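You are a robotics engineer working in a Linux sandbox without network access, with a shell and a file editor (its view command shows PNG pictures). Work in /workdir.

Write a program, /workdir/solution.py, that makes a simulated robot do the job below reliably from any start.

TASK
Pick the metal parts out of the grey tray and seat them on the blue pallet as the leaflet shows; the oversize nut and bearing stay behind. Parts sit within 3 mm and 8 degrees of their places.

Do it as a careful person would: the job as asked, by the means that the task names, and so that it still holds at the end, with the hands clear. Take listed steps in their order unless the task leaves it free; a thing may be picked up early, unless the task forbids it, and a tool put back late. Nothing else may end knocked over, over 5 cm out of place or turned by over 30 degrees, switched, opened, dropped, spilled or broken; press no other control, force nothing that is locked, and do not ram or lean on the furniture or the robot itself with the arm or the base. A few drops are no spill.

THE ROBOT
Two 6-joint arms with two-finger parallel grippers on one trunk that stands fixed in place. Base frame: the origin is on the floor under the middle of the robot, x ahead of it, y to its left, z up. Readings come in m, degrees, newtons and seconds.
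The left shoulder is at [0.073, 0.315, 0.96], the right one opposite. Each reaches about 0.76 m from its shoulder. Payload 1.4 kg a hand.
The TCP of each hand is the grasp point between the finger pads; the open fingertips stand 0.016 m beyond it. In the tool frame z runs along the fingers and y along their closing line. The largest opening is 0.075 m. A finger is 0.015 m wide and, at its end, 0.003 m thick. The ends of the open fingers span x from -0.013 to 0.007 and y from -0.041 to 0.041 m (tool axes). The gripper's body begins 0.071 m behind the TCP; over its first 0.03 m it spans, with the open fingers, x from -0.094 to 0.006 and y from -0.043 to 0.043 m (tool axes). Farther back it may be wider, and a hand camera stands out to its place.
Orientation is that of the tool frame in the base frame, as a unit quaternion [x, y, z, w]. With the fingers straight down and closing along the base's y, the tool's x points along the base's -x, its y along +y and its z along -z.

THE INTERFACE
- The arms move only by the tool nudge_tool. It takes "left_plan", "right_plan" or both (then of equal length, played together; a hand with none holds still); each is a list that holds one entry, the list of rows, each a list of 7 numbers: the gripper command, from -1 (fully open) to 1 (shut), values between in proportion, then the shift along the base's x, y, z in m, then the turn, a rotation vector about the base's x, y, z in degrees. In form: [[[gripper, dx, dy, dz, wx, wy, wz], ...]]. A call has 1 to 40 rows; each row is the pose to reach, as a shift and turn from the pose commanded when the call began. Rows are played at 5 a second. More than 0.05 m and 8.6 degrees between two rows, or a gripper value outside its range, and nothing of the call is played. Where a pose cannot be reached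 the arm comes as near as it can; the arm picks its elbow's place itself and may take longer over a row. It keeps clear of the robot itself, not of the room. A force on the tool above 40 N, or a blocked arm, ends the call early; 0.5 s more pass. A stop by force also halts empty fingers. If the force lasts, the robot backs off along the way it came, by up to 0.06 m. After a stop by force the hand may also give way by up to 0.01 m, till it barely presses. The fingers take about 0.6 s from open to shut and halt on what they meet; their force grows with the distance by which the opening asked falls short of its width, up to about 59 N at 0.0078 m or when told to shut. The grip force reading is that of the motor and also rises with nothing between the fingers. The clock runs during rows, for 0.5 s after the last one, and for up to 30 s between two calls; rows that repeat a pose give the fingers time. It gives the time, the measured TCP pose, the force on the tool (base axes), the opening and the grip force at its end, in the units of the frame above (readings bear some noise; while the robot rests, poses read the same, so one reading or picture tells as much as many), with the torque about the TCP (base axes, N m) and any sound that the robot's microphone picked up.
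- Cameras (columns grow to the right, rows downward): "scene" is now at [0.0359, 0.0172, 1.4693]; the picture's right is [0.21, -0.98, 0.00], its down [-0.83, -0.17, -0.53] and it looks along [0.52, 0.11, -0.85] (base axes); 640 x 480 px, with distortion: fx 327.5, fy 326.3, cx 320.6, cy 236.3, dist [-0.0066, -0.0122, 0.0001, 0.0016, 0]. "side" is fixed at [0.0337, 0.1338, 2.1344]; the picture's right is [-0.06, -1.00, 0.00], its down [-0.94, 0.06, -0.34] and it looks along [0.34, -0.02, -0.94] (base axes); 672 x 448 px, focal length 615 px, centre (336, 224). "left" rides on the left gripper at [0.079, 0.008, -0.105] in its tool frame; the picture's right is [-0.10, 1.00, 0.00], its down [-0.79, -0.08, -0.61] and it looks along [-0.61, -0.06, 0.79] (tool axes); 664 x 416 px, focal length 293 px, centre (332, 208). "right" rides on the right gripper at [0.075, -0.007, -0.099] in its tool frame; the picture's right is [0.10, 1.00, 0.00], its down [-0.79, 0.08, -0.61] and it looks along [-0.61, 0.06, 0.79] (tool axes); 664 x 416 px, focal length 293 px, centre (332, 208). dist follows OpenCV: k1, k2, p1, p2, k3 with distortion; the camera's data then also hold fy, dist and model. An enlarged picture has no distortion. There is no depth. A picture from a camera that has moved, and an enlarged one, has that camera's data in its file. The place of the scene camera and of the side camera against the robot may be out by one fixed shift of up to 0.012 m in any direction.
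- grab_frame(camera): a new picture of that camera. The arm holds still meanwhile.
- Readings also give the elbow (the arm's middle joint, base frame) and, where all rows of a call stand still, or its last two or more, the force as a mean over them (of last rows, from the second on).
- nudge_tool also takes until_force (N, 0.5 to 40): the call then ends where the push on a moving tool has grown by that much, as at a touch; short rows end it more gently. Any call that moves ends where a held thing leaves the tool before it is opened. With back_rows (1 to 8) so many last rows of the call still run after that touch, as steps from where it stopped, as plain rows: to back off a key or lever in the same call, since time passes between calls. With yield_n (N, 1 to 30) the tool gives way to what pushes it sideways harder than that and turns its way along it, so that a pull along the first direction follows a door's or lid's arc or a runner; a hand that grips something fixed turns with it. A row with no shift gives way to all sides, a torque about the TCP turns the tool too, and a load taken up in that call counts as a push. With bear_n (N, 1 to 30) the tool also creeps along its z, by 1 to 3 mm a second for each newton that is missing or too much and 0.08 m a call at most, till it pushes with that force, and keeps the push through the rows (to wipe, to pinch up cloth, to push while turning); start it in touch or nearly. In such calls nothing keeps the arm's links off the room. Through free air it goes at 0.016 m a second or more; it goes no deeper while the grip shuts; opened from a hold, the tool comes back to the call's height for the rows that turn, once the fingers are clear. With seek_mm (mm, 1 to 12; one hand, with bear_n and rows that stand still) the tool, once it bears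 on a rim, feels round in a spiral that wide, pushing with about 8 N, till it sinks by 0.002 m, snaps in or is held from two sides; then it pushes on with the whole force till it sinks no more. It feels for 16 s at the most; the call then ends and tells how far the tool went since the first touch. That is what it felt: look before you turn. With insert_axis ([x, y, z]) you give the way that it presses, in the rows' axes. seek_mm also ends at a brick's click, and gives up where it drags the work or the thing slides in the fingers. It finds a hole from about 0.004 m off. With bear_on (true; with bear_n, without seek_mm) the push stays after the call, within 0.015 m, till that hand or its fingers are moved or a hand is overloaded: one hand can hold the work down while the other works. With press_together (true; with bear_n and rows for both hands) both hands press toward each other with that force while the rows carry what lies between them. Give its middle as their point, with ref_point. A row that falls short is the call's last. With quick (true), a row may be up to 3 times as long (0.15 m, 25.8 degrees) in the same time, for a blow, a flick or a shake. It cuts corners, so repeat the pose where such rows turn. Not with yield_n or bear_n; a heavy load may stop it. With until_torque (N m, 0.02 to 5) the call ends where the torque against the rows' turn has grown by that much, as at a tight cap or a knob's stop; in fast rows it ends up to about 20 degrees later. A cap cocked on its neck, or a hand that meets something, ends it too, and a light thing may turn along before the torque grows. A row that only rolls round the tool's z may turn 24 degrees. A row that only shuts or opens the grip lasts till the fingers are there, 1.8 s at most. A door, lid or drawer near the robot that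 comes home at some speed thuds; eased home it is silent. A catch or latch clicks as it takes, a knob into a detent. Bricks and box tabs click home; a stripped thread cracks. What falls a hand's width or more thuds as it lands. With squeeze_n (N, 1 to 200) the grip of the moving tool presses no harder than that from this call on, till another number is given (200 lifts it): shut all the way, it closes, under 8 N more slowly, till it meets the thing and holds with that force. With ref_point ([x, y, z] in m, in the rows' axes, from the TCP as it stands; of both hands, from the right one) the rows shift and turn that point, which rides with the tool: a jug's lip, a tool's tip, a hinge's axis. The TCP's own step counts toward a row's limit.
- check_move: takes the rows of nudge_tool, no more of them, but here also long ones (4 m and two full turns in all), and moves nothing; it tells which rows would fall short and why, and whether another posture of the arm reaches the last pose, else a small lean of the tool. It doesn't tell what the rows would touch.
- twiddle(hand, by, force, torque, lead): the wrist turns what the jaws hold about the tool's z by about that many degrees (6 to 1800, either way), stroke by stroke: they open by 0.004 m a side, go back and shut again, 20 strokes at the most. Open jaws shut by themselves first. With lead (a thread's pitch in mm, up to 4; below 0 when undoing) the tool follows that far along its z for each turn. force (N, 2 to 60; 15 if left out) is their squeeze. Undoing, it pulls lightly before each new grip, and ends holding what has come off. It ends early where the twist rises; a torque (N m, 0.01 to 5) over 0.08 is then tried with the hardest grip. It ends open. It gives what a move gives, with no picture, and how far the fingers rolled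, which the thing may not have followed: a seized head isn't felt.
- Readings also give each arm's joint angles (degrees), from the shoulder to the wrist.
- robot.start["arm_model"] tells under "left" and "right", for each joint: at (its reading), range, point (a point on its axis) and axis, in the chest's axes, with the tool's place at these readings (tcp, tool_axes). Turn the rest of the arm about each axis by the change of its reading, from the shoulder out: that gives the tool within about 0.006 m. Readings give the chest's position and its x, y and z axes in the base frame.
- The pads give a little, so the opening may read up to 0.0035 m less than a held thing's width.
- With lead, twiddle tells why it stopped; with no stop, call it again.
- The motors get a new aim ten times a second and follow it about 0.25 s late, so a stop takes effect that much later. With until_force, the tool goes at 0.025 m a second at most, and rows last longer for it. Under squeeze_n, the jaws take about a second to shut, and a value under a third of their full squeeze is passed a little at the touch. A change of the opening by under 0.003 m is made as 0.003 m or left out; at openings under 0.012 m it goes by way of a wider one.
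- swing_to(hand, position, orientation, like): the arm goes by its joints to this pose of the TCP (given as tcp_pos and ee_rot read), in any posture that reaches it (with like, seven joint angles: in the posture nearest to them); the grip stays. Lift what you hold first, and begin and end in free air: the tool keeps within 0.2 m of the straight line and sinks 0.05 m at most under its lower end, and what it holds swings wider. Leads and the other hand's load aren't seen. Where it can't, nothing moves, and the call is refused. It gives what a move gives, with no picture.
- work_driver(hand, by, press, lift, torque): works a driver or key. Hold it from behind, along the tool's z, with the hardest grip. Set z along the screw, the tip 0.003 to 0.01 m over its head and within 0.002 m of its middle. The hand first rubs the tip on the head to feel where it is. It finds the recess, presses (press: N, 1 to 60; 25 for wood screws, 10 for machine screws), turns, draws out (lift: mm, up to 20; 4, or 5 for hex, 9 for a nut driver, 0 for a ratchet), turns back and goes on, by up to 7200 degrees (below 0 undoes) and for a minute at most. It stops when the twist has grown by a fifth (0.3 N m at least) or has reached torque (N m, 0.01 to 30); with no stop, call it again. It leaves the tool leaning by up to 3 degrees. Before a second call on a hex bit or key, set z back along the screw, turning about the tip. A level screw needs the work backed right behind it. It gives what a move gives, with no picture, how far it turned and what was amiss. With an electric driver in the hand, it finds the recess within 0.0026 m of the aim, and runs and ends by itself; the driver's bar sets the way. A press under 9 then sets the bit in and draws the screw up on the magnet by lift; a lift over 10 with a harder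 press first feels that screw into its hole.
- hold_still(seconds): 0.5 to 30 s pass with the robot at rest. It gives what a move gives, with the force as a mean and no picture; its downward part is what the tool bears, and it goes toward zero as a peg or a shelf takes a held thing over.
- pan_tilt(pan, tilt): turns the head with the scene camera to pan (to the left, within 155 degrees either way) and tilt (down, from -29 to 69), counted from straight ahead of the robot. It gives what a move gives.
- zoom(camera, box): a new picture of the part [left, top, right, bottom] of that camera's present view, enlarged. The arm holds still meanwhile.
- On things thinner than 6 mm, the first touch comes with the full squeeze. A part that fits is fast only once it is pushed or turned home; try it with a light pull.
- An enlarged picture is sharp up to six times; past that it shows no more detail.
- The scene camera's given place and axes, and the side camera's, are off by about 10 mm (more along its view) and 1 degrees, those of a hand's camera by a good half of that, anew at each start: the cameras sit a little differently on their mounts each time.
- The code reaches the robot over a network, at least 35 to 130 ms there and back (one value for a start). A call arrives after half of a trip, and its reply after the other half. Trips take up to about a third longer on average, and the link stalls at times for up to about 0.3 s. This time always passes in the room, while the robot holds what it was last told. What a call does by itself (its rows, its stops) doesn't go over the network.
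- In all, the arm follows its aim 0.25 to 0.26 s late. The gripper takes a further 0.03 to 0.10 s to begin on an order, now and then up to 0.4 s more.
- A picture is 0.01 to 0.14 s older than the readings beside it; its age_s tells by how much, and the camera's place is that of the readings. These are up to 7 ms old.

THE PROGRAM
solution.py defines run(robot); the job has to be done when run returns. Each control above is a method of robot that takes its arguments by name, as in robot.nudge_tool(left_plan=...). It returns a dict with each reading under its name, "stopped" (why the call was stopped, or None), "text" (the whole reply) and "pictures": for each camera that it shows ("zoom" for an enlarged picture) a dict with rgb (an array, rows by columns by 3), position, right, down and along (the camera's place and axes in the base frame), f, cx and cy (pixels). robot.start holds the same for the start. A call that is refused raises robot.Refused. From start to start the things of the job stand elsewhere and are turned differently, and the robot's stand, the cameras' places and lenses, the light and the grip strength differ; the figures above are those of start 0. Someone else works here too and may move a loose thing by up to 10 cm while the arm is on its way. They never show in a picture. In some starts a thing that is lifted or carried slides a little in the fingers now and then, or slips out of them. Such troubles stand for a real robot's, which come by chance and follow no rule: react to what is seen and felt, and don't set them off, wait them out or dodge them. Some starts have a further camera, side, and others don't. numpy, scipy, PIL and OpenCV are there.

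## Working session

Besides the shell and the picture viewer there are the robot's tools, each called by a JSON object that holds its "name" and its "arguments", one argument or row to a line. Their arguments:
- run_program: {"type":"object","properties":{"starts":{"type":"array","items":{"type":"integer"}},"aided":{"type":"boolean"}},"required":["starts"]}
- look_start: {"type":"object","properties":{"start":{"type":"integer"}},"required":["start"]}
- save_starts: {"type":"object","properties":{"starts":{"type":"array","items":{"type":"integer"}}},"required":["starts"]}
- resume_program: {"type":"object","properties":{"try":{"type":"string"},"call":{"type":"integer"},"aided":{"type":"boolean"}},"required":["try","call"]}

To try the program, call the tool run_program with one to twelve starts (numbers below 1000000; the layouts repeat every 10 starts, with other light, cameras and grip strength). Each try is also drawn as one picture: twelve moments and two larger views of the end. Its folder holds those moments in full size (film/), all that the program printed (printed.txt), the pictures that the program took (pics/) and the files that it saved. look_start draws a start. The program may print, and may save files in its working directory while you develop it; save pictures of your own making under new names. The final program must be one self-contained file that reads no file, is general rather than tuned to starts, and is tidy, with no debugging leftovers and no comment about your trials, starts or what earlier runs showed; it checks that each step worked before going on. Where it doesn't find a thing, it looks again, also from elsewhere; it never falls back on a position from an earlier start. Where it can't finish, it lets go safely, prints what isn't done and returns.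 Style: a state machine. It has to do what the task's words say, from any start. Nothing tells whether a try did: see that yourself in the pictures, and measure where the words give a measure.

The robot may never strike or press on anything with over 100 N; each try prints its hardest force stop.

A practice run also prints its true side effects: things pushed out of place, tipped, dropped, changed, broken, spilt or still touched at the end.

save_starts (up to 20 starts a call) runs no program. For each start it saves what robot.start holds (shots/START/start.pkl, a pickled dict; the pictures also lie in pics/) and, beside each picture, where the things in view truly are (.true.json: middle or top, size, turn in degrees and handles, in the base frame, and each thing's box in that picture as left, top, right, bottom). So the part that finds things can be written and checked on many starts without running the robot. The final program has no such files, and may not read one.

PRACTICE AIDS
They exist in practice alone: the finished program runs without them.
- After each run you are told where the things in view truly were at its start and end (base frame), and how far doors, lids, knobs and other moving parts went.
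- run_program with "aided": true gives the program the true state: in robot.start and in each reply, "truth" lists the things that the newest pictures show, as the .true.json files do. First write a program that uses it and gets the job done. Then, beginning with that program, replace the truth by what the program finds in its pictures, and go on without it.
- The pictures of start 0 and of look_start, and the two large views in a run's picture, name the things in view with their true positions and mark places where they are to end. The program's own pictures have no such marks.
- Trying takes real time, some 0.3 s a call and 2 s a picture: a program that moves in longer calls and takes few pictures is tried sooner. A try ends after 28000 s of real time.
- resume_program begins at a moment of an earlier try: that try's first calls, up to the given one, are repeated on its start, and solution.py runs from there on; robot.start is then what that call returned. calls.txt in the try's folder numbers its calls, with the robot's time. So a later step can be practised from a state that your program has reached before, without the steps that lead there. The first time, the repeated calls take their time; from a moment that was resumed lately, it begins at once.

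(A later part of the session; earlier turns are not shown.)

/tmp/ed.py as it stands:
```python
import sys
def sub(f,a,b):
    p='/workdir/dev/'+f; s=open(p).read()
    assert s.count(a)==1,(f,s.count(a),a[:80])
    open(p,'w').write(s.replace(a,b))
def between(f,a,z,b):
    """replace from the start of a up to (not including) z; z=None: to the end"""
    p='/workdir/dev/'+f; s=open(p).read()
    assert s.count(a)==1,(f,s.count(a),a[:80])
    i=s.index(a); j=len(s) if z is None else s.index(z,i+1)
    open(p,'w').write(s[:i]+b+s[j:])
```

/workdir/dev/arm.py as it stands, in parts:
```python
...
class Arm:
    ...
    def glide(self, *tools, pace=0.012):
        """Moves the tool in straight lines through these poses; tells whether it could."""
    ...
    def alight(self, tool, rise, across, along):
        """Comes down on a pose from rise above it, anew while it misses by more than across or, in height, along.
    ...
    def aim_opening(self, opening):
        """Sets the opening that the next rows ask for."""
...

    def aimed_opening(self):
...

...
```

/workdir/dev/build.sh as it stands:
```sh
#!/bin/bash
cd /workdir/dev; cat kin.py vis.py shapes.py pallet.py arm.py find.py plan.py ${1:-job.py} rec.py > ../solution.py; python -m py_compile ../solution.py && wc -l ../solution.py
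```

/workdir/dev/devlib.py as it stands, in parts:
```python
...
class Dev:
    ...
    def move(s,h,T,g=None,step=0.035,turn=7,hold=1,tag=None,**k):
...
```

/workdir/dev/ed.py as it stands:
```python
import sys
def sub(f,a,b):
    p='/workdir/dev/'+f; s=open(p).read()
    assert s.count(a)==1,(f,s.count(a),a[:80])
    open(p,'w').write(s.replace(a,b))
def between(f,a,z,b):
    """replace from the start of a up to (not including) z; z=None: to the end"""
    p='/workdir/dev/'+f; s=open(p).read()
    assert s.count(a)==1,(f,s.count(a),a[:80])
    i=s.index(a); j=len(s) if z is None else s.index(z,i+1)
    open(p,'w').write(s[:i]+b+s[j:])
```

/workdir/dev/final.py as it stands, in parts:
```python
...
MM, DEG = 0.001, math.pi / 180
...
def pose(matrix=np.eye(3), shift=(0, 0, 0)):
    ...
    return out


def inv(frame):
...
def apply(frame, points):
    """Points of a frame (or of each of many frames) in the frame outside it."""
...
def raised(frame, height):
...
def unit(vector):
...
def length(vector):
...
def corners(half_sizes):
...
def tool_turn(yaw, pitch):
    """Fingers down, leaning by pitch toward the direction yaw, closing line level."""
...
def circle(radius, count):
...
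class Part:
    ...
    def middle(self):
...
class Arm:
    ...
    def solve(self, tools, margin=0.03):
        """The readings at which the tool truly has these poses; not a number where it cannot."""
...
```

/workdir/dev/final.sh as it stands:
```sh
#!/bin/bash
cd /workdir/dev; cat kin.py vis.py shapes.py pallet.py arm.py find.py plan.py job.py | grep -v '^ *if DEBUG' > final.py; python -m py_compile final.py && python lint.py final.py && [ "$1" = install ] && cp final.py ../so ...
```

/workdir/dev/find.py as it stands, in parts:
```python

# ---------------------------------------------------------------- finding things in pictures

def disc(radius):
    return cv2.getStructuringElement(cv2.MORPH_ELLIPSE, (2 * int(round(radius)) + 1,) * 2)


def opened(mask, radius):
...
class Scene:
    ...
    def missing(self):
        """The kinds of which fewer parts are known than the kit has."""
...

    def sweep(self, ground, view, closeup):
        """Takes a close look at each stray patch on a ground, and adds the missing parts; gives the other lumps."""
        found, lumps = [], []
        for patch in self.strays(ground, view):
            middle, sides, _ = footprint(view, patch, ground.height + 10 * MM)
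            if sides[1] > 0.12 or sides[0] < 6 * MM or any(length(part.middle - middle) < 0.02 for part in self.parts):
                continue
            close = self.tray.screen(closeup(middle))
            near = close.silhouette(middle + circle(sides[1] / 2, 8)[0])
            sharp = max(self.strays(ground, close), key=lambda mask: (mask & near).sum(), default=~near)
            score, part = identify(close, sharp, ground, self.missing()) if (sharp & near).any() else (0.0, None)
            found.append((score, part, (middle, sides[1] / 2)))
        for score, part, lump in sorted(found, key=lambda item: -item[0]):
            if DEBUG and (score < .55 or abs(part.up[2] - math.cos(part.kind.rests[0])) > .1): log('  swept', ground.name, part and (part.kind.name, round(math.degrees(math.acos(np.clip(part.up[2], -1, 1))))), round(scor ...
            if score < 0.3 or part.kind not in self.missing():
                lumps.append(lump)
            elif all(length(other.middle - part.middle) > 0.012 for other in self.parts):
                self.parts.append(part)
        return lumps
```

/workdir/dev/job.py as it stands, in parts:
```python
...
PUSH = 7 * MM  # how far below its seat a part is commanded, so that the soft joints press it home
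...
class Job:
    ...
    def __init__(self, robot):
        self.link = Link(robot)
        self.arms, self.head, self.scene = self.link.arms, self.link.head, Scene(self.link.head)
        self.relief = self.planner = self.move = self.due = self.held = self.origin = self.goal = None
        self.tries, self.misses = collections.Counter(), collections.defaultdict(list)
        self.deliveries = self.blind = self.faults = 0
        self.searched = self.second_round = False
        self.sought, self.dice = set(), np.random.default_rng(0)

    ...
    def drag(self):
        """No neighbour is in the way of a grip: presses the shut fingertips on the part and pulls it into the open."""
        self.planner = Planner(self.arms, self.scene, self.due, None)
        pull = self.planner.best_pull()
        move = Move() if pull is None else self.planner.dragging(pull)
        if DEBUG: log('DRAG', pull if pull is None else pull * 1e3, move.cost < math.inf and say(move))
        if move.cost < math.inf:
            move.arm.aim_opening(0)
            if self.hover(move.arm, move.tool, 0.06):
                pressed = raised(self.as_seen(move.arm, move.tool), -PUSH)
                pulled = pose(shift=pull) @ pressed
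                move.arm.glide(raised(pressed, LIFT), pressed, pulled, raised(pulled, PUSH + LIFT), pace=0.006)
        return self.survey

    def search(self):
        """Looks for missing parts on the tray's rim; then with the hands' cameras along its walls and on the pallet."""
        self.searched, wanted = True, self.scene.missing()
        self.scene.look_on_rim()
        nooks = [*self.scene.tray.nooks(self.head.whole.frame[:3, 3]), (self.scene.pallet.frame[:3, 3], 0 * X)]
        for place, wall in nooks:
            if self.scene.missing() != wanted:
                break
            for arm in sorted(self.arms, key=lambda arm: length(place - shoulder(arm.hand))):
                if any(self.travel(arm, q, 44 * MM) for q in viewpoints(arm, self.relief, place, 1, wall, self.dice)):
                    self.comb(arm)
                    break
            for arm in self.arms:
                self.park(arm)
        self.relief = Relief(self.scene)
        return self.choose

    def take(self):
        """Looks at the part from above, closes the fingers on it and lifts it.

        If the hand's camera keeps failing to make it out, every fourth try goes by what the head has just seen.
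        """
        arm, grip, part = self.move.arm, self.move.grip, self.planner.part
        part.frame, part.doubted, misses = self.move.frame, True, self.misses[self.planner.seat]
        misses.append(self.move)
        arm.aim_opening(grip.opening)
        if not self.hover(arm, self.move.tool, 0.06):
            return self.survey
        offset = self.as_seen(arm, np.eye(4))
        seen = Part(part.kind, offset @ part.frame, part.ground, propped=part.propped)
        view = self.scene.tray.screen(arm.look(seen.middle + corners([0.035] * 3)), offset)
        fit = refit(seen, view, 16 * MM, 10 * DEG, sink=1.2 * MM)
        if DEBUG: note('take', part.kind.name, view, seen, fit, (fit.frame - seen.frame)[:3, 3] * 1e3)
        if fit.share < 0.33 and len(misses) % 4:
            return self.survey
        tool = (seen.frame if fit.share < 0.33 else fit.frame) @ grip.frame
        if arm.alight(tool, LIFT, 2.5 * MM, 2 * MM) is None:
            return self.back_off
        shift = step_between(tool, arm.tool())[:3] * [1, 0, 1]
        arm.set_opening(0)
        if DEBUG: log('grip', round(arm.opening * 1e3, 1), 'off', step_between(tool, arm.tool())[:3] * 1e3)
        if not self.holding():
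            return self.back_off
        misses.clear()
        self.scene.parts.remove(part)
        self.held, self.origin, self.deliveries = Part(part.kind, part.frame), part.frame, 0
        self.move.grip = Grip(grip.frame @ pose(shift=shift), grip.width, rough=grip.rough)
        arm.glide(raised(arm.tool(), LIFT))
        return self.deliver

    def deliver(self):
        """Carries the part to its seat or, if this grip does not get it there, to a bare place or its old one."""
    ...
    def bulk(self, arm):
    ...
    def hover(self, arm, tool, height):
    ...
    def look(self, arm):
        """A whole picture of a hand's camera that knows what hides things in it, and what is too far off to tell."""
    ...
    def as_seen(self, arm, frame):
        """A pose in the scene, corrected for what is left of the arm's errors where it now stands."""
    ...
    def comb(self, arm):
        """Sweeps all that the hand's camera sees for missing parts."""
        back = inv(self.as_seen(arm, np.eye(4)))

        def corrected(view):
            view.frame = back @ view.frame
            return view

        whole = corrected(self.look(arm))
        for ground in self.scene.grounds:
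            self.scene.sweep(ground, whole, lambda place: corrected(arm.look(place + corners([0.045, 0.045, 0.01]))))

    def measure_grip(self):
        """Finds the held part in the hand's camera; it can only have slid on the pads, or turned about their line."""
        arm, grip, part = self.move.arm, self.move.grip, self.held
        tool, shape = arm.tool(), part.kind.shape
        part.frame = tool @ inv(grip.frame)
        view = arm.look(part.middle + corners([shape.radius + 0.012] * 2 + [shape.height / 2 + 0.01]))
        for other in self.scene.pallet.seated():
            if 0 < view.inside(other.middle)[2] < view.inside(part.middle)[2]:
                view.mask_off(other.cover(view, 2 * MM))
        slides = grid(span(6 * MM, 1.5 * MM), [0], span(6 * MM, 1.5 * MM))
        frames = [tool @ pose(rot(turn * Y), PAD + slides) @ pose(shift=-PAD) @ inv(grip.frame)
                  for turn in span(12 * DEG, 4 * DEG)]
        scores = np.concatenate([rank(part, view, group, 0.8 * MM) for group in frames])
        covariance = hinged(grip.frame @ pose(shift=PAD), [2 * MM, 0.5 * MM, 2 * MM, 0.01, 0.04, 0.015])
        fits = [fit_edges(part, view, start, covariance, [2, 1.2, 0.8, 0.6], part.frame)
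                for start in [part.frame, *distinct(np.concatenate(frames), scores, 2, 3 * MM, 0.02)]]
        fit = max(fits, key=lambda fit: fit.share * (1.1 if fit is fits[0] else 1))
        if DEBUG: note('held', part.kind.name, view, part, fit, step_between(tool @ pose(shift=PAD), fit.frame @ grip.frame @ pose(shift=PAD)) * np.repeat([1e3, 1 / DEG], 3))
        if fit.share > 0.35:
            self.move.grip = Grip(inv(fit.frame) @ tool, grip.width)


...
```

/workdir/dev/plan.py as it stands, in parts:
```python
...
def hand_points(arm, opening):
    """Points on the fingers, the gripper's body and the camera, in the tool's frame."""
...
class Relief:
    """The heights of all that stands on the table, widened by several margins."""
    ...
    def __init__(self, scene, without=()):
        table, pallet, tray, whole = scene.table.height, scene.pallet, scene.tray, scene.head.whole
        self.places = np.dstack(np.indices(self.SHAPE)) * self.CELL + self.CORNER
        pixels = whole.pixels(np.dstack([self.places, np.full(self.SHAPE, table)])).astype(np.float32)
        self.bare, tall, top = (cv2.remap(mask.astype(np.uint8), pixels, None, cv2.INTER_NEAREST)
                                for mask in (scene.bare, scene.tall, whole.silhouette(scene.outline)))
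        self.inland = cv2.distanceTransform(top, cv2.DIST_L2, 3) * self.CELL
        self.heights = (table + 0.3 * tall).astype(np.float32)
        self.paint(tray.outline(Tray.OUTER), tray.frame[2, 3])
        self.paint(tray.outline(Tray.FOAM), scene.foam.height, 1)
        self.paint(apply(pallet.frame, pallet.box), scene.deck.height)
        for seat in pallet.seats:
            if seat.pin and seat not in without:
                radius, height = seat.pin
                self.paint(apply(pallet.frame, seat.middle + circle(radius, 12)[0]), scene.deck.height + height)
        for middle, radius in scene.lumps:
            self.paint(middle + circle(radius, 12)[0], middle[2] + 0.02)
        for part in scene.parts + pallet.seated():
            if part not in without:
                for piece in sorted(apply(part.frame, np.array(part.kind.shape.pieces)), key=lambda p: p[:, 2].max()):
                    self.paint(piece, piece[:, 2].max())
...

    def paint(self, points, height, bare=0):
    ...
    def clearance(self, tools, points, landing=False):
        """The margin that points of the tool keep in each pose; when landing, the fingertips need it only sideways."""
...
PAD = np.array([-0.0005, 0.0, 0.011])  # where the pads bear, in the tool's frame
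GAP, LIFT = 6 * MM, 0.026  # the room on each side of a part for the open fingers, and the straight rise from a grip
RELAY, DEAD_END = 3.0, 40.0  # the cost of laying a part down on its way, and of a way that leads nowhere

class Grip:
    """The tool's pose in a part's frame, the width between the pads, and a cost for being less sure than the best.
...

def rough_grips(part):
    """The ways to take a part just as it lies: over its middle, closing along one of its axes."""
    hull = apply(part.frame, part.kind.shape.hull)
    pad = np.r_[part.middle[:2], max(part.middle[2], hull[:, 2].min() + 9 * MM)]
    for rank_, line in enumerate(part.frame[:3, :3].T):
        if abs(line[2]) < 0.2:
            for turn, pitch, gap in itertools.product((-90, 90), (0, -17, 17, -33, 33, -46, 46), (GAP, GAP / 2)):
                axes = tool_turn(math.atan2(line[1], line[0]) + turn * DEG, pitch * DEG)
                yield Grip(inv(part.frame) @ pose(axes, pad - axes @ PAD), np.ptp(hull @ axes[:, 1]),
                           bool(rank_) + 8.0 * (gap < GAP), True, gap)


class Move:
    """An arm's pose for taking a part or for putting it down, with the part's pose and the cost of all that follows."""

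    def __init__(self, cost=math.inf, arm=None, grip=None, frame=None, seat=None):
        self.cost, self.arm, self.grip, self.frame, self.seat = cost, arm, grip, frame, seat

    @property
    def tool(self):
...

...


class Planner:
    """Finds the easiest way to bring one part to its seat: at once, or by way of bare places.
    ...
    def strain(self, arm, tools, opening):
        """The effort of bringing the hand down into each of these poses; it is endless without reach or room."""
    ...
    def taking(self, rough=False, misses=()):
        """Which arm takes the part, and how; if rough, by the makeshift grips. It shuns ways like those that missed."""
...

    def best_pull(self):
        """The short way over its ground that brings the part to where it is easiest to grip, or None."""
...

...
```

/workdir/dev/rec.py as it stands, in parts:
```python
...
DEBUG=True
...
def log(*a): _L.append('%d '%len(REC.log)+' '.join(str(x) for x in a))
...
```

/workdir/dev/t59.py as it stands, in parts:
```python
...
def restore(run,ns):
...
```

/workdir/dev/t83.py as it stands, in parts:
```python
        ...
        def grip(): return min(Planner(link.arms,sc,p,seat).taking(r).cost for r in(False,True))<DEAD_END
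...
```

```bash
cd /workdir/dev; export OMP_NUM_THREADS=1; awk '$1>=127 && $1<=172' ../runs/041_start122/log.txt | grep -v "sits\|survey\|choose" | cut -c1-120; sed -n '/    def alight/,/^    def [b-z]/p' arm.py; grep -n "def finger_back" -A8 kin.py arm.py; python mont.py /tmp/m.png 3 0.7 ../runs/041_start122/n0165_take_bush.jpg ../runs/041_start122/n0191_take_bush.jpg ../runs/041_start122/n0164_pallet_.jpg
```

```text
127 bush 1 NONE
127 make_room
127 drag
127 DRAG [ 33.3 -49.9   0. ] L13.2 a-100 t0 j6=-9 w0 @0.37,0.08,0.82
129   pallet  0.81 [-0.3 -0.9 -0.4  0.   0.2  0.1] 1059.02
137   swept tray ('bush', 25) 0.13 [373.8  71.2 811.5]
140 search
143   pallet  0.88 [-0.1 -2.3  0.7 -0.2  0.1 -0. ] 1368.65
145   swept tray ('bush', 100) 0.18 [362.4  68.6 811.5]
150   pallet  0.85 [-1.4  0.2 -1.5 -0.4  0.1  0.1] 842.56
155   pallet  0.88 [-0.8 -0.2 -1.1  0.2  0.4 -0.3] 527.38
158   swept tray ('bush', 100) 0.51 [361.5  76.7 811.5]
158   swept tray None 0.0 [499.   34.  811.5]
160   swept table None 0.0 [541.4 -91.6 747.5]
160   swept table None 0.0 [762.1  40.1 747.5]
162 bush L22.4 a-117 t-16 j6=37 w29 @0.37,0.07,0.82 ROUGH100
162 take
164   pallet  0.82 [ 1.1  0.4 -0.1 -0.2  0.4 -0.1] 500.88
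165   take bush 0.51 [-0.2 -0.1 -0.1]
167 miss [-9.8  8.  44. ]
167 back_off
    def alight(self, tool, rise, across, along):
        """Comes down on a pose from rise above it, anew while it misses by more than across or, in height, along.

        Gives the pose that it aimed at in the end, or None if something is in the way.
        """
        aim = tool
        for attempt in range(5):
            if not self.glide(raised(aim, 0.01 if attempt else rise), aim):
                return None
            if (self.tool() - aim)[2, 3] > 6 * MM:
                self.glide(aim)
            miss = (self.tool() - tool)[:3, 3]
            if DEBUG: log('miss', miss * 1e3)
            if length(miss) > 9 * MM:
                return None
            if length(miss[:2]) < across and abs(miss[2]) < along:
                break
            aim = pose(shift=-0.45 * miss) @ aim
        return aim

    def aim_opening(self, opening):
        """Sets the opening that the next rows ask for."""
        self.grip = float(np.clip(1 - 2 * opening / FULL_OPENING, -1, 1))

    def aimed_opening(self):
        return (1 - self.grip) / 2 * FULL_OPENING

    def set_opening(self, opening):
arm.py:12:def finger_back(z):
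arm.py-13-    """The tool's x of a finger's slanted edge at the tool's z."""
arm.py-14-    return np.interp(z, [-0.054, -0.04, -0.019, 0.016], [-0.094, -0.054, -0.03, -0.005])
arm.py-15-
arm.py-16-
arm.py-17-def finger_thickness(z):
arm.py-18-    return np.interp(z, [-0.049, -0.011, 0.016], [0.022, 0.007, 0.003])
arm.py-19-
arm.py-20-
```

View /tmp/m.png

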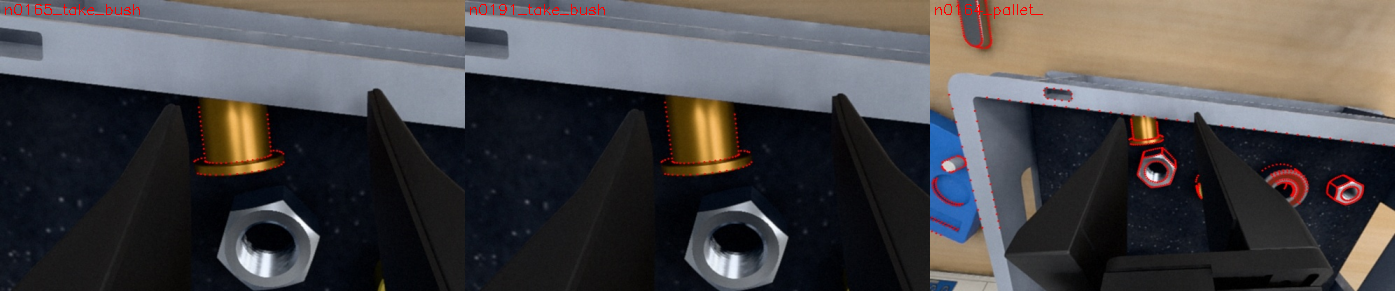

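```bash
cd /workdir/dev; export OMP_NUM_THREADS=1; cat > /tmp/e.py <<'EOF'
from ed import *
between('plan.py','def rough_grips(part):','class Move:','''def rough_grips(part):
    """The ways to take a part just as it lies: over its middle or a little beside it, closing along one of its axes."""
    hull = apply(part.frame, part.kind.shape.hull)
    pad = np.r_[part.middle[:2], max(part.middle[2], hull[:, 2].min() + 9 * MM)]
    for rank_, line in enumerate(part.frame[:3, :3].T):
        if abs(line[2]) < 0.2:
            across = unit(np.cross(Z, line))
            sides = [0, -1, 1] if part.kind.is_straight_along(part.frame[:3, :3].T @ across) else [0]
            for turn, pitch, gap, side in itertools.product((-90, 90), (0, -17, 17, -33, 33, -46, 46), (GAP, GAP / 2),
                                                            sides):
                axes = tool_turn(math.atan2(line[1], line[0]) + turn * DEG, pitch * DEG)
                yield Grip(inv(part.frame) @ pose(axes, pad + 6 * MM * side * across - axes @ PAD),
                           np.ptp(hull @ axes[:, 1]), bool(rank_) + 8.0 * (gap < GAP) + 2.0 * abs(side), True, gap)


''')
sub('plan.py','''            sides = [0, -1, 1] if part.kind.is_straight_along(part.frame[:3, :3].T @ across) else [0]
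            for turn, pitch, gap, side in itertools.product((-90, 90), (0, -17, 17, -33, 33, -46, 46), (GAP, GAP / 2),
                                                            sides):
''','''            lengthwise = abs(across @ part.frame[:3, 0 if part.kind.name == "key" else 2]) > 0.9
            sides = (0, -1, 1) if lengthwise and np.ptp(hull @ across) > 20 * MM else (0,)
            for turn, pitch, gap, side in itertools.product((-90, 90), ROUGH_PITCHES, (GAP, GAP / 2), sides):
''')
sub('plan.py','''RELAY, DEAD_END = 3.0''','''ROUGH_PITCHES = (0, -17, 17, -33, 33, -46, 46)
RELAY, DEAD_END = 3.0''')
sub('plan.py','''    def best_pull(self):''','''    def leeway(self, move):
        """How far to the side of a move's pose the hand had best come down, to keep off a wall beside it."""
        shifts = np.array([0 * X, *circle(12 * MM, 8)[0]])
        costs = self.strain(move.arm, pose(shift=shifts) @ raised(move.tool, LIFT), move.arm.aimed_opening())
        return shifts[np.argmin(costs + 1.0 * shifts.any(1))]

    def best_pull(self):''')
sub('job.py','''        if not self.hover(arm, self.move.tool, 0.06):
            return self.survey
''','''        aside = self.planner.leeway(self.move)
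        if DEBUG and aside.any(): log('ASIDE', aside * 1e3)
        if not self.hover(arm, pose(shift=aside) @ self.move.tool, 0.06):
            return self.survey
''')
sub('job.py','''        if arm.alight(tool, LIFT, 2.5 * MM, 2 * MM) is None:
''','''        if aside.any():
            arm.glide(pose(shift=aside + LIFT * Z) @ tool)
        if arm.alight(tool, LIFT, 2.5 * MM, 2 * MM) is None:
''')
sub('job.py','''            if self.hover(move.arm, move.tool, 0.06):
                pressed = raised(self.as_seen(move.arm, move.tool), -PUSH)
                pulled = pose(shift=pull) @ pressed
                move.arm.glide(raised(pressed, LIFT), pressed, pulled, raised(pulled, PUSH + LIFT), pace=0.006)
''','''            aside = self.planner.leeway(move)
            if self.hover(move.arm, pose(shift=aside) @ move.tool, 0.06):
                way = [aside + (LIFT - PUSH) * Z, -PUSH * Z, pull - PUSH * Z, pull + LIFT * Z]
                move.arm.glide(*pose(shift=np.array(way)) @ self.as_seen(move.arm, move.tool), pace=0.006)
''')
EOF
PYTHONPATH=. python /tmp/e.py; ./final.sh; ./build.sh; sed -n '/    def glide/,/^    def [a-f,h-z]/p' arm.py; cat > t87.py <<'EOF'
# how often is a leeway chosen in ordinary scenes?
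from t59 import *
for s in (112,115,120,121):
    sc,link=restore('039_start%d'%s,[]); out=[]
    for p in sc.parts:
        seat=next((x for x in sc.pallet.seats if x.kind is p.kind),None)
        if seat:
            pl=Planner(link.arms,sc,p,seat); m=pl.taking()
            if m.arm: m.arm.aim_opening(m.grip.opening); out.append('%s %s'%(p.kind.name,pl.leeway(m)[:2]*1e3))
    print(s,out)
EOF
python t87.py
```

```text
undefined []
unused []
unused attrs set()
long []
2276 final.py
2366 ../solution.py
    def glide(self, *tools, pace=0.012):
        """Moves the tool in straight lines through these poses; tells whether it could."""
        path, last = [], self.tool()
        for tool in tools:
            gap = step_between(last, tool)
            parts = eased(int(max(length(gap[:3]), length(gap[3:]) / 5) / pace) + 2)
            path.append(self.solve(moved(last, np.outer(parts, gap)), 0.0))
            last = tool
        path = np.concatenate(path)
        return not np.isnan(path[-1, 0]) and self.follow(path[~np.isnan(path[:, 0])])

    def alight(self, tool, rise, across, along):
039_start112 14 True 10s missing [] filled 0 []
112 ['screw [-11.087   4.592]', 'bearing [0. 0.]', 'key [0. 0.]', 'screw [0. 0.]', 'key [0. 0.]', 'nut [0. 0.]', 'nut [0. 0.]', 'pulley [0. 0.]', 'bush [0. 0.]', 'collar [0. 0.]', 'bush [0. 0.]', 'collar [0. 0.]']
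039_start115 14 True 11s missing [] filled 0 []
115 ['key [0. 0.]', 'bearing [0. 0.]', 'screw [0. 0.]', 'pulley [0. 0.]', 'nut [0. 0.]', 'key [0. 0.]', 'nut [0. 0.]', 'bush [0. 0.]', 'bush [0. 0.]', 'collar [0. 0.]', 'collar [-11.087  -4.592]', 'screw [0. 0.]']
039_start120 14 True 9s missing [] filled 0 []
120 ['key [0. 0.]', 'bush [0. 0.]', 'screw [0. 0.]', 'bearing [0. 0.]', 'nut [0. 0.]', 'nut [0. 0.]', 'key [0. 0.]', 'bush [0. 0.]', 'pulley [0. 0.]', 'collar [0. 0.]', 'collar [0. 0.]', 'screw [0. 0.]']
039_start121 14 True 10s missing [] filled 0 []
121 ['bush [0. 0.]', 'screw [0. 0.]', 'bearing [0. 0.]', 'bush [0. 0.]', 'key [0. 0.]', 'nut [0. 0.]', 'pulley [0. 0.]', 'collar [-11.087  -4.592]', 'nut [0. 0.]', 'key [0. 0.]', 'collar [0. 0.]', 'screw [0. 0.]']
```

```bash
cd /workdir/dev; export OMP_NUM_THREADS=1; cat > /tmp/e.py <<'EOF'
from ed import *
between('plan.py','        shifts = np.array([0 * X, *circle(12 * MM, 8)[0]])','    def best_pull','''        arm, shifts = move.arm, np.array([0 * X, *circle(12 * MM, 8)[0]])
        tools = pose(shift=shifts + LIFT * Z) @ move.tool
        room = self.relief.clearance(tools, hand_points(arm, arm.aimed_opening()), landing=True)
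        room[np.isnan(arm.solve(tools, 0.0)[:, 0])] = 0
        return shifts[0 if room[0] > 8 * MM else room.argmax()]

''')
EOF
PYTHONPATH=. python /tmp/e.py; ./final.sh; ./build.sh; python t87.py | grep -v True | sed 's/[a-z]* \[0. 0.\]//g'
```

```text
undefined []
unused []
unused attrs set()
long []
2278 final.py
2368 ../solution.py
112 ['', '', '', '', '', '', '', '', '', '', '', '']
115 ['', '', '', '', '', '', '', '', '', '', '', '']
120 ['', '', '', '', '', '', '', '', '', '', '', '']
121 ['', '', '', '', '', '', '', '', '', '', '', '']
```

{"name": "resume_program", "arguments": {
  "try": "040_start122",
  "call": 233,
  "aided": true
}}

```text
start 122: the program ran to its end; ended at 1858 s after 851 calls; force stops 0; side effects: none; picture: runs/042_start122/film.png
truly, at the start (base frame, m): kit pallet middle [0.468, -0.264, 0.761], turned 64.0 degrees; cap screw middle [0.491, 0.262, 0.812], turned 9.0 degrees; cap screw middle [0.489, 0.036, 0.812], turned -14.0 degrees; bronze bush middle [0.566, 0.275, 0.817], turned -89.0 degrees; bronze bush middle [0.494, 0.111, 0.817], turned -89.0 degrees; shaft collar middle [0.567, 0.015, 0.811], turned 111.0 degrees; shaft collar middle [0.423, 0.146, 0.811], turned -14.0 degrees; toothed pulley middle [0.487, 0.183, 0.817], turned -89.0 degrees; ball bearing middle [0.417, 0.212, 0.811], turned -89.0 degrees; steel nut middle [0.571, 0.146, 0.811], turned -75.0 degrees; steel nut middle [0.41, 0.276, 0.811], turned -48.0 degrees; parallel key middle [0.561, 0.205, 0.81], turned -27.0 degrees; parallel key middle [0.421, 0.022, 0.81], turned 15.0 degrees; oversize nut middle [0.41, 0.088, 0.813], turned -69.0 degrees; oversize bearing middle [0.558, 0.081, 0.811], turned -89.0 degrees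; grey picking tray middle [0.485, 0.147, 0.799], turned 1.0 degrees
truly, at the end (base frame, m): kit pallet middle [0.468, -0.264, 0.761], turned 64.0 degrees; cap screw middle [0.378, -0.327, 0.775], turned 11.0 degrees; cap screw middle [0.402, -0.276, 0.775], turned -66.0 degrees; bronze bush middle [0.367, 0.08, 0.817], turned 124.0 degrees; bronze bush middle [0.433, -0.213, 0.777], turned -104.0 degrees; shaft collar middle [0.451, -0.299, 0.772], turned 64.0 degrees; shaft collar middle [0.427, -0.35, 0.772], turned -105.0 degrees; toothed pulley middle [0.48, -0.24, 0.778], turned -119.0 degrees; ball bearing middle [0.507, -0.18, 0.767], turned -104.0 degrees; steel nut middle [0.497, -0.328, 0.766], turned -176.0 degrees; steel nut middle [0.474, -0.375, 0.766], turned 4.0 degrees; parallel key middle [0.555, -0.208, 0.767], turned -117.0 degrees; parallel key middle [0.525, -0.271, 0.767], turned 64.0 degrees
Not seated: bush.
real 1174 cpu 337
```

```bash
cd /workdir/dev; export OMP_NUM_THREADS=1; grep -vE "^[0-9]+ (survey|choose|deliver|back_off|insert|line_up|set_down)$|sits bush 0.0|SETTLE|swept (table|pallet)" ../runs/042_start122/log.txt | awk '$1>70 && $1<230' | cut -c1-110 | grep -v "pallet  0.[6-9]" | head -60
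```

```text
72   swept tray ('bush', 180) 0.14 [372.6  79.1 811.4]
75 search
79   swept tray ('bush', 100) 0.31 [361.1  74.4 811.4]
82 bush L15.1 a-117 t-17 j6=40 w29 @0.37,0.08,0.82 ROUGH100
82 take
82 ASIDE [11.1  4.6  0. ]
85   take bush 0.50 [-3.5  9.3 -0. ]
87 miss [-0.8 -1.6 -0.3]
88 grip 28.1 off [ 1.  -2.6  0.9]
89 L9.8 a-117 t-27 j6=-115 w29 @0.47,0.27,0.82 ROUGH90
89 ROUTE LACKS 0.85
89 L11.9 a-117 t-27 j6=-115 w29 @0.47,0.27,0.82 ROUGH90
89 ROUTE LACKS 0.85
89 L10.7 a-117 t-27 j6=-115 w29 @0.47,0.27,0.82 ROUGH90
89 ROUTE LACKS 0.85
89 L10.6 a-117 t-27 j6=-115 w29 @0.47,0.27,0.82 ROUGH90
89 ROUTE LACKS 0.85
89 L11.1 a-117 t-27 j6=-115 w29 @0.47,0.27,0.82 ROUGH90
89 ROUTE LACKS 0.85
89 L10.9 a-117 t-27 j6=-115 w29 @0.47,0.27,0.82 ROUGH90
89 ROUTE LACKS 0.85
89 L11.4 a-117 t-27 j6=-115 w29 @0.47,0.27,0.82 ROUGH90
89 ROUTE LACKS 0.85
89 L11.9 a-117 t-27 j6=-71 w29 @0.48,0.10,0.82 ROUGH90
89 ROUTE LACKS 0.93
89 L10.7 a-117 t-27 j6=-115 w29 @0.47,0.27,0.82 ROUGH90
89 ROUTE LACKS 0.93
89 L11.5 a-117 t-27 j6=-115 w29 @0.47,0.27,0.82 ROUGH90
89 let_go
100   swept tray ('bush', 100) 0.27 [372.3  81.4 811.4]
103 search
118   swept tray ('bush', 100) 0.2 [360.8  86.  811.4]
134 bush 0 NONE
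138   swept tray ('bush', 100) 0.27 [372.3  81.4 811.4]
141 search
146   swept tray ('bush', 100) 0.29 [360.4  76.2 811.4]
159   swept tray ('bush', 100) 0.21 [362.6  85.6 811.4]
159   swept tray None 0.0 [460.4 204.5 811.4]
175 bush 0 NONE
179   swept tray ('bush', 100) 0.24 [372.3  81.4 811.4]
182 search
186   swept tray ('bush', 100) 0.25 [360.8  76.  811.4]
198   swept tray ('bush', 100) 0.23 [365.1  85.7 811.4]
214 bush 0 NONE
218   swept tray ('bush', 100) 0.27 [372.3  81.4 811.4]
221 search
226   swept tray ('bush', 100) 0.26 [362.2  75.9 811.4]
```

```bash
cd /workdir/dev; export OMP_NUM_THREADS=1; cat > /tmp/e.py <<'EOF'
from ed import *
between('plan.py','    def leeway(self, move):','    def best_pull','''    def leeway(self, arm, tool, points):
        """How far to the side of a pose these points of the tool had best pass up or down, to keep off a wall."""
        shifts = np.array([0 * X, *circle(12 * MM, 8)[0]])
        tools = pose(shift=shifts + LIFT * Z) @ tool
        room = self.relief.clearance(tools, points, landing=True) * ~np.isnan(arm.solve(tools, 0.0)[:, 0])
        return shifts[0 if room[0] > 8 * MM else room.argmax()]

''')
sub('job.py','aside = self.planner.leeway(self.move)','aside = self.planner.leeway(arm, self.move.tool, hand_points(arm, grip.opening))')
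sub('job.py','aside = self.planner.leeway(move)','aside = self.planner.leeway(move.arm, move.tool, hand_points(move.arm, 0))')
sub('job.py','''        arm.glide(raised(arm.tool(), LIFT))
        return self.deliver

    def deliver''','''        aside = self.planner.leeway(arm, self.move.tool, self.bulk(arm))
        if DEBUG and aside.any(): log('ASIDE', aside * 1e3)
        arm.glide(raised(arm.tool(), LIFT), *[pose(shift=aside + LIFT * Z) @ arm.tool()] * bool(aside.any()))
        return self.deliver

    def deliver''')
sub('job.py','''        self.relief = Relief(self.scene)
        return self.choose

    def take''','''        self.vain_searches = self.vain_searches + 1 if self.scene.missing() == wanted else 0
        self.relief = Relief(self.scene)
        return self.choose

    def take''')
sub('job.py','self.deliveries = self.blind = self.faults = 0','self.deliveries = self.blind = self.faults = self.vain_searches = 0')
between('job.py','''        """Sweeps all that the hand's camera sees for missing parts."""''','    def measure_grip','''        """Sweeps all that the hand's camera sees for missing parts; after vain searches a poorer likeness will do."""
        back = inv(self.as_seen(arm, np.eye(4)))

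        def corrected(view):
            view.frame = back @ view.frame
            return view

        def closeup(place):
            return corrected(arm.look(place + corners([0.045, 0.045, 0.01])))

        whole = corrected(self.look(arm))
        for ground in self.scene.grounds:
            self.scene.sweep(ground, whole, closeup, LIKENESS * 0.75 ** min(self.vain_searches, 2))

''')
sub('find.py','def sweep(self, ground, view, closeup):','def sweep(self, ground, view, closeup, least=LIKENESS):')
sub('find.py','if score < 0.3 or part.kind','if score < least or part.kind')
sub('find.py','''in pictures

def disc(radius):''','''in pictures

LIKENESS = 0.3  # the least score with which a part has to explain a patch


def disc(radius):''')
EOF
PYTHONPATH=. python /tmp/e.py; ./final.sh; ./build.sh
```

```text
undefined []
unused []
unused attrs set()
long []
2285 final.py
2376 ../solution.py
```

{"name": "resume_program", "arguments": {
  "try": "040_start122",
  "call": 233,
  "aided": true
}}

```text
start 122: the program ran to its end; ended at 1527 s after 602 calls; force stops 0; side effects: none; picture: runs/043_start122/film.png
truly, at the start (base frame, m): kit pallet middle [0.468, -0.264, 0.761], turned 64.0 degrees; cap screw middle [0.491, 0.262, 0.812], turned 9.0 degrees; cap screw middle [0.489, 0.036, 0.812], turned -14.0 degrees; bronze bush middle [0.566, 0.275, 0.817], turned -89.0 degrees; bronze bush middle [0.494, 0.111, 0.817], turned -89.0 degrees; shaft collar middle [0.567, 0.015, 0.811], turned 111.0 degrees; shaft collar middle [0.423, 0.146, 0.811], turned -14.0 degrees; toothed pulley middle [0.487, 0.183, 0.817], turned -89.0 degrees; ball bearing middle [0.417, 0.212, 0.811], turned -89.0 degrees; steel nut middle [0.571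, 0.146, 0.811], turned -75.0 degrees; steel nut middle [0.41, 0.276, 0.811], turned -48.0 degrees; parallel key middle [0.561, 0.205, 0.81], turned -27.0 degrees; parallel key middle [0.421, 0.022, 0.81], turned 15.0 degrees; oversize nut middle [0.41, 0.088, 0.813], turned -69.0 degrees; oversize bearing middle [0.558, 0.081, 0.811], turned -89.0 degrees; grey picking tray middle [0.485, 0.147, 0.799], turned 1.0 degrees
truly, at the end (base frame, m): kit pallet middle [0.468, -0.264, 0.761], turned 64.0 degrees; cap screw middle [0.378, -0.327, 0.775], turned 11.0 degrees; cap screw middle [0.402, -0.276, 0.775], turned -66.0 degrees; bronze bush middle [0.46, -0.158, 0.777], turned -149.0 degrees; bronze bush middle [0.433, -0.213, 0.777], turned -104.0 degrees; shaft collar middle [0.451, -0.299, 0.772], turned 93.0 degrees; shaft collar middle [0.427, -0.35, 0.772], turned -105.0 degrees; toothed pulley middle [0.479, -0.24, 0.778], turned 133.0 degrees; ball bearing middle [0.507, -0.18, 0.767], turned 107.0 degrees; steel nut middle [0.497, -0.329, 0.766], turned -116.0 degrees; steel nut middle [0.475, -0.375, 0.766], turned -116.0 degrees; parallel key middle [0.555, -0.207, 0.767], turned -116.0 degrees; parallel key middle [0.525, -0.272, 0.767], turned 64.0 degrees
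All twelve parts are seated.
real 855 cpu 221
```

```bash
cd /workdir/dev; export OMP_NUM_THREADS=1; python lg.py 043_start122 60 260 | cut -c1-300; for r in 124 126 127 129; do python lg.py 040_start$r | grep -A2 DROP | cut -c1-260; done
```

```text
== 043_start122
P.91 P.93 P.87 |swept tray ('bush', 180) 0.14 [372. 78.7 811.5]| |sits bush 0.05 0.61 0.65 3.58 8.56| |search| P.84 |swept tray ('bush', 100) 0.25 [361.6 73.6 811.5]| |swept pallet None 0.0 [ 474. -151.4 772.5]| P.85 P.89 |swept tray ('bush', 100) 0.44 [359.6 80.5 811.5]| |swept tray None 0.0 [465.1
96 bush L15.1 a-117 t-17 j40 @0.37,0.08,0.82 ROUGH100 |ASIDE [11.1 4.6 0. ]| P.84 T.51[-3 9 -0] . g28.3 > L9.8 a-117 t-27 j-115 @0.47,0.27,0.82 ROUGH90 |ROUTE LACKS 0.95| > L10.9 a-117 t-27 j-115 @0.47,0.27,0.82 ROUGH90 |ROUTE LACKS 0.95| > L11.5 a-117 t-27 j-115 @0.47,0.27,0.82 ROUGH90 |ROUTE LACKS
126 bush L11.9 a-100 t0 j40 @0.37,0.07,0.82 ROUGH100 |ASIDE [11.1 4.6 0. ]| P.81 T.53 . g28.4 > L8.7 a-100 t-10 j-96 @0.47,0.08,0.82 ROUGH90 |ROUTE LACKS 0.75| > L10.5 a-100 t-10 j-78 @0.48,0.10,0.82 ROUGH90 |ROUTE LACKS 0.75| > L9.8 a-100 t-10 j-96 @0.47,0.08,0.82 ROUGH90 |ROUTE LACKS 0.75| > L10.5
158 bush L15.1 a-100 t0 j39 @0.37,0.07,0.82 ROUGH100 P.82 T.57 . g29.0[0 2 4] > L9.5 a-100 t-10 j-98 @0.47,0.10,0.82 ROUGH90 P.80 d-1 |swept tray ('bush', 100) 0.52 [480.3 115.3 811.5]| 
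181 bush L9.4 a-83 t17 j-111 @0.47,0.11,0.82 ROUGH100 P.78 T.55 . g28.8 > L8.2 a-83 t-33 j-65 @0.48,0.25,0.81 ROUGH50 P.82 d-4 
204 bush L5.2 a11 t11 j17 @0.48,0.24,0.80 P.80 T.87 . g20.5 > L4.8 a11 t11 j14 @0.29,-0.13,0.74 P.93 P.93 d-1 
226 bush R0.6 a-11 t-11 j67 @0.29,-0.13,0.74 P.75 P.75 T.52 .. g20.5 > R1.3 a-11 t-12 j54 seat H.84 P.78 H.87 P.76 . i-0 
251 collar R1.9 a32 t32 j-25 @0.41,0.14,0.80 P.87 T.82 . g30.8 > R0.9 a32 t31 j6 seat
127 screw L8.4 a-90 t-3 j-92 @0.50,0.05,0.83 P.83 T.78 . g16.6 > L8.2 a-90 t-3 j86 @0.38,-0.09,0.76 |DROP screw row 3 of 26 [476.4 102.1 940.2]| |[sound] None ['heard: thud']| |lose| |LOST screw 0.0 [ 335.7 -112.5 814.2]| 
148 screw L19.2 a-87 t13 j-12 @0.44,0.09,0.83 ROUGH86 P.81 T.61 . g56.5 > L0.0 a-87 t-1 j-52 @0.50,0.29,0.83 ROUGH86 P.82 d-2 
170 screw L12.0 a102 t15 j34 @0.50,0.28,0.83 P.85 T.77 . g16.8 > L11.3 a102 t15 j-89 @0.38,-0.09,0.76 P.93 P.93 d-2 
146 screw R5.7 a-40 t46 j-8 @0.38,-0.06,0.75 P.77 T.70 .. g16.6 > R1.8 a-40 t-40 j73 seat |DROP screw row 10 of 27 [ 392.5 -100.6 864.3]| |lose| |LOST screw 0.0 [ 491.4 -131.1 868.1]| 
165 screw R9.5 a90 t3 j78 @0.26,-0.10,0.75 P.83 T.65 . g16.9 > R9.2 a90 t3 j38 @0.37,-0.35,0.75 P.99 P.33[-38 9 23 1 -2 1] d-0 
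186 screw R5.7 a54 t-31 j29 @0.37,-0.34,0.75 P.92 T.82 ... g16.9 > R3.2 a54 t54 j48 seat |DROP screw row 13 of 16 [ 486.5 -123.7 888.5]| |lose| |LOST screw 0.0 [ 479.5 -121.4 868. ]| |swept pallet ('screw', 86) 0.53 [ 515.8 -132.2 783.8]| 
207 screw R12.3 a102 t15 j-12 @0.49,-0.15,0.78 P.80 T.59[-8 -5 0] . g16.9 > R10.3 a102 t15 j-42 @0.36,-0.43,0.75 P.90 d-2 
228 screw R5.9 a54 t-31 j-25 @0.36,-0.43,0.75 P.00 P.00 T.53 . g16.6 > R3.6 a54 t54 j-6 seat H.49 P.82 H.60 P.78 ..... i0 
--
379 collar L3.6 a0 t0 j59 @0.42,0.22,0.81 P.83 T.78 . g31.0 > L3.6 a0 t0 j-79 @0.34,-0.10,0.75 |DROP collar row 2 of 4 [420.3 224.9 906.5]| |lose| |LOST collar 0.0 [ 335.1 -105.9 810.9]| 
401 collar L3.6 a0 t0 j-58 @0.42,0.22,0.81 P.85 T.77 . g30.6 > L3.6 a0 t0 j-79 @0.34,-0.10,0.75 P.70 d-0 
424 collar R1.9 a0 t0 j-72 @0.34,-0.10,0.75 P.80 T.56 . g30.6 > R0.4 a0 t0 j-26 seat |DROP collar row 2 of 14 [ 345.6 -118. 866.4]| |[sound] None ['heard: thud']| |lose| |LOST collar 0.0 [ 468.6 -175.8 847.2]| 
444 collar R1.2 a0 t0 j-31 @0.33,-0.12,0.75 P.74 T.47 . g31.0 > R0.5 a0 t0 j85 seat H.84 P.77 H.82 P.80 ..... i-1 
472 pulley L3.0 a0 t-1 j3 @0.48,0.26,0.81 P.83 T.68 . g20.2 > L3.0 a0 t0 j28 @0.36,-0.06,0.75 P.82 d-1 
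92 screw L3.5 a54 t-31 j-4 @0.33,0.37,0.74 P.19[-4 14 18 -1 -0 -0] P.10[-13 6 47 -3 2 -3] T.78 . g16.7 > L2.6 a54 t55 j16 seat |DROP screw row 9 of 29 [524.1 176.9 999.4]| |lose| |LOST screw 0.0 [ 348.2 -249.8 860.8]| 
111 screw R12.2 a102 t15 j-17 @0.45,-0.07,0.81 P.86 T.58 . g16.7 > R11.4 a102 t15 j68 @0.30,-0.44,0.74 P.00 P.00 d-2 
134 screw R7.3 a50 t-36 j40 @0.30,-0.44,0.74 P.00 P.00 T.81 . g16.7 > R3.2 a50 t50 j20 seat H.87 P.85 H.91 P.86 m[-3 -0 -4] ... i-2 
--
283 bush R0.1 a0 t0 j-66 @0.45,-0.01,0.80 P.88 T.89 . g20.7 > R0.0 a0 t0 j38 seat |DROP bush row 16 of 29 [ 475.8 -202.6 921.7]| |[sound] None ['heard: thud']| |lose| |LOST bush 0.0 [ 542.9 -289.9 845.3]| 
302 bush R3.1 a0 t0 j99 @0.47,-0.19,0.74 P.71 T.10[0 -6 -0] 
312 bush R2.3 a0 t0 j105 @0.47,-0.19,0.74 P.73 T.32 
223 bush R0.0 a0 t0 j-44 @0.41,0.02,0.80 P.86 T.91 . g20.9 > R0.0 a0 t0 j-11 seat |DROP bush row 13 of 15 [ 334.6 -318.3 920.2]| |[sound] None ['heard: thud']| |lose| |LOST bush 0.0 [ 328.8 -310.8 844.1]| |swept pallet ('bush', 100) 0.69 [ 353.8 -227.3 773.7]|
242 bush R7.6 a100 t0 j-93 @0.36,-0.23,0.78 ROUGH100 P.73 T.81 . g20.5 > R8.0 a100 t50 j-28 @0.41,0.20,0.81 ROUGH50 P.86 d-1 
267 bush R4.8 a32 t32 j-4 @0.41,0.20,0.80 P.85 T.83 . g20.5 > R1.3 a32 t32 j54 seat H.77 P.84 H.81 P.83 .... i-1 
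--
435 nut L3.0 a0 t0 j-35 @0.35,0.24,0.80 P.94 T.85 . g23.0 |DROP nut row 1 of 4 [360.3 237.3 848.2]| |lose| |LOST nut 0.0 [353. 239.3 850.6]| 
451 nut L3.0 a0 t0 j-34 @0.35,0.24,0.80 P.94 T.86 . g23.0 > L3.0 a0 t0 j8 @0.41,0.02,0.80 P.82 d2 
470 nut R1.8 a0 t0 j-44 @0.41,0.02,0.80 P.86 T.81 . g23.0 > R0.9 a0 t0 j88 seat H.83 P.76 H.88 P.82 . i1 
```

```bash
cd /workdir/dev; export OMP_NUM_THREADS=1; cat > /tmp/e.py <<'EOF'
from ed import *
sub('plan.py','''            self.paint(middle + circle(radius, 12)[0], middle[2] + 0.02)
''','''            if all(length(part.middle - middle) > 0.025 for part in scene.parts):
                self.paint(middle + circle(radius, 12)[0], middle[2] + 0.02)
''')
EOF
PYTHONPATH=. python /tmp/e.py; ./final.sh; ./build.sh; python lg.py 040_start127 280 380 | cut -c1-250
```

```text
undefined []
unused []
unused attrs set()
long []
2286 final.py
2377 ../solution.py
== 040_start127

283 bush R0.1 a0 t0 j-66 @0.45,-0.01,0.80 P.88 T.89 . g20.7 > R0.0 a0 t0 j38 seat |DROP bush row 16 of 29 [ 475.8 -202.6 921.7]| |[sound] None ['heard: thud']| |lose| |LOST bush 0.0 [ 542.9 -289.9 845.3]| 
302 bush R3.1 a0 t0 j99 @0.47,-0.19,0.74 P.71 T.10[0 -6 -0] 
312 bush R2.3 a0 t0 j105 @0.47,-0.19,0.74 P.73 T.32 
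322 bush R3.5 a-11 t-11 j51 @0.47,-0.19,0.74 P.78 T.80 . g20.7 > R0.7 a-11 t-11 j-69 seat H.86 P.76 H.84 P.80 . i-1 
347 collar R0.3 a11 t11 j3 @0.40,0.06,0.80 P.85 T.77 . g30.9 > R0.2 a11 t12 j-65 seat H.86 P.84 H.81 P.83 .. i-1 
372 collar R0.5 a0 t0 j-108 @0.54,-0.08,0.80 P.87 T.75 . g30.9 > R0.0 a0 t0 j46 seat
```

{"name": "resume_program", "arguments": {
  "try": "040_start122",
  "call": 233,
  "aided": true
}}

```text
start 122: the program ran to its end; ended at 1440 s after 542 calls; force stops 0; side effects: none; picture: runs/044_start122/film.png
truly, at the start (base frame, m): kit pallet middle [0.468, -0.264, 0.761], turned 64.0 degrees; cap screw middle [0.491, 0.262, 0.812], turned 9.0 degrees; cap screw middle [0.489, 0.036, 0.812], turned -14.0 degrees; bronze bush middle [0.566, 0.275, 0.817], turned -89.0 degrees; bronze bush middle [0.494, 0.111, 0.817], turned -89.0 degrees; shaft collar middle [0.567, 0.015, 0.811], turned 111.0 degrees; shaft collar middle [0.423, 0.146, 0.811], turned -14.0 degrees; toothed pulley middle [0.487, 0.183, 0.817], turned -89.0 degrees; ball bearing middle [0.417, 0.212, 0.811], turned -89.0 degrees; steel nut middle [0.571, 0.146, 0.811], turned -75.0 degrees; steel nut middle [0.41, 0.276, 0.811], turned -48.0 degrees; parallel key middle [0.561, 0.205, 0.81], turned -27.0 degrees; parallel key middle [0.421, 0.022, 0.81], turned 15.0 degrees; oversize nut middle [0.41, 0.088, 0.813], turned -69.0 degrees; oversize bearing middle [0.558, 0.081, 0.811], turned -89.0 degrees; grey picking tray middle [0.485, 0.147, 0.799], turned 1.0 degrees
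truly, at the end (base frame, m): kit pallet middle [0.468, -0.264, 0.761], turned 64.0 degrees; cap screw middle [0.378, -0.327, 0.775], turned 11.0 degrees; cap screw middle [0.402, -0.276, 0.775], turned -66.0 degrees; bronze bush middle [0.46, -0.158, 0.777], turned -19.0 degrees; bronze bush middle [0.433, -0.213, 0.777], turned -104.0 degrees; shaft collar middle [0.451, -0.3, 0.772], turned 98.0 degrees; shaft collar middle [0.427, -0.35, 0.772], turned -105.0 degrees; toothed pulley middle [0.479, -0.24, 0.778], turned 125.0 degrees; ball bearing middle [0.507, -0.18, 0.767], turned 101.0 degrees; steel nut middle [0.497, -0.328, 0.766], turned -175.0 degrees; steel nut middle [0.475, -0.375, 0.766], turned -116.0 degrees; parallel key middle [0.555, -0.208, 0.767], turned -116.0 degrees; parallel key middle [0.525, -0.27, 0.767], turned 64.0 degrees
All twelve parts are seated.
real 850 cpu 210
```

```bash
cd /workdir/dev; export OMP_NUM_THREADS=1; python lg.py 044_start122 70 210 | cut -c1-300; mkdir -p old10; cp kin.py vis.py shapes.py pallet.py arm.py find.py plan.py job.py rec.py old10/; sed -i 's/^DROP=0$/DROP=0.07/' rec.py; ./build.sh
```

```text
== 044_start122
|swept tray ('bush', 180) 0.12 [373. 79. 811.5]| |sits bush 0.05 0.18 0.65 3.76 8.66| |search| P.84 |swept tray ('bush', 180) 0.13 [361.4 73.4 811.5]| |swept pallet None 0.0 [ 474. -151.1 772.5]| P.86 P.89 |swept tray ('bush', 100) 0.48 [360. 80.9 811.5]| |swept table None 0.0 [ 545.6 -117.5 747.5]|
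94 bush L15.1 a-117 t-17 j40 @0.37,0.08,0.82 ROUGH100 |ASIDE [11.1 4.6 0. ]| P.83 T.53[-3 9 -0] . g27.7 |ASIDE [11.1 4.6 0. ]| > L9.5 a-117 t-27 j-93 @0.47,0.10,0.82 ROUGH90 P.80 d0 |swept tray ('bush', 100) 0.52 [480.5 114.1 811.5]| 
119 bush L6.9 a-83 t16 j-98 @0.47,0.10,0.82 ROUGH100 P.79 T.57 . g28.3 > L6.8 a-83 t-33 j-64 @0.48,0.25,0.81 ROUGH50 P.85 d-1 
142 bush L6.5 a11 t11 j2 @0.48,0.24,0.80 P.84 T.88 . g20.5 > L4.5 a11 t11 j55 @0.31,-0.13,0.74 P.79 d-1 
164 bush R2.0 a-11 t-11 j92 @0.31,-0.13,0.74 P.82 T.57 . g20.7 > R1.2 a-11 t-12 j54 seat H.83 P.76 H.91 P.79 . i-0 
188 collar R1.9 a32 t32 j-25 @0.41,0.14,0.80 P.87 T.82 ... g30.8 > R0.9 a32 t31 j6 seat H.92 P.85 H.89 P.86 ..... i-0
2377 ../solution.py
```

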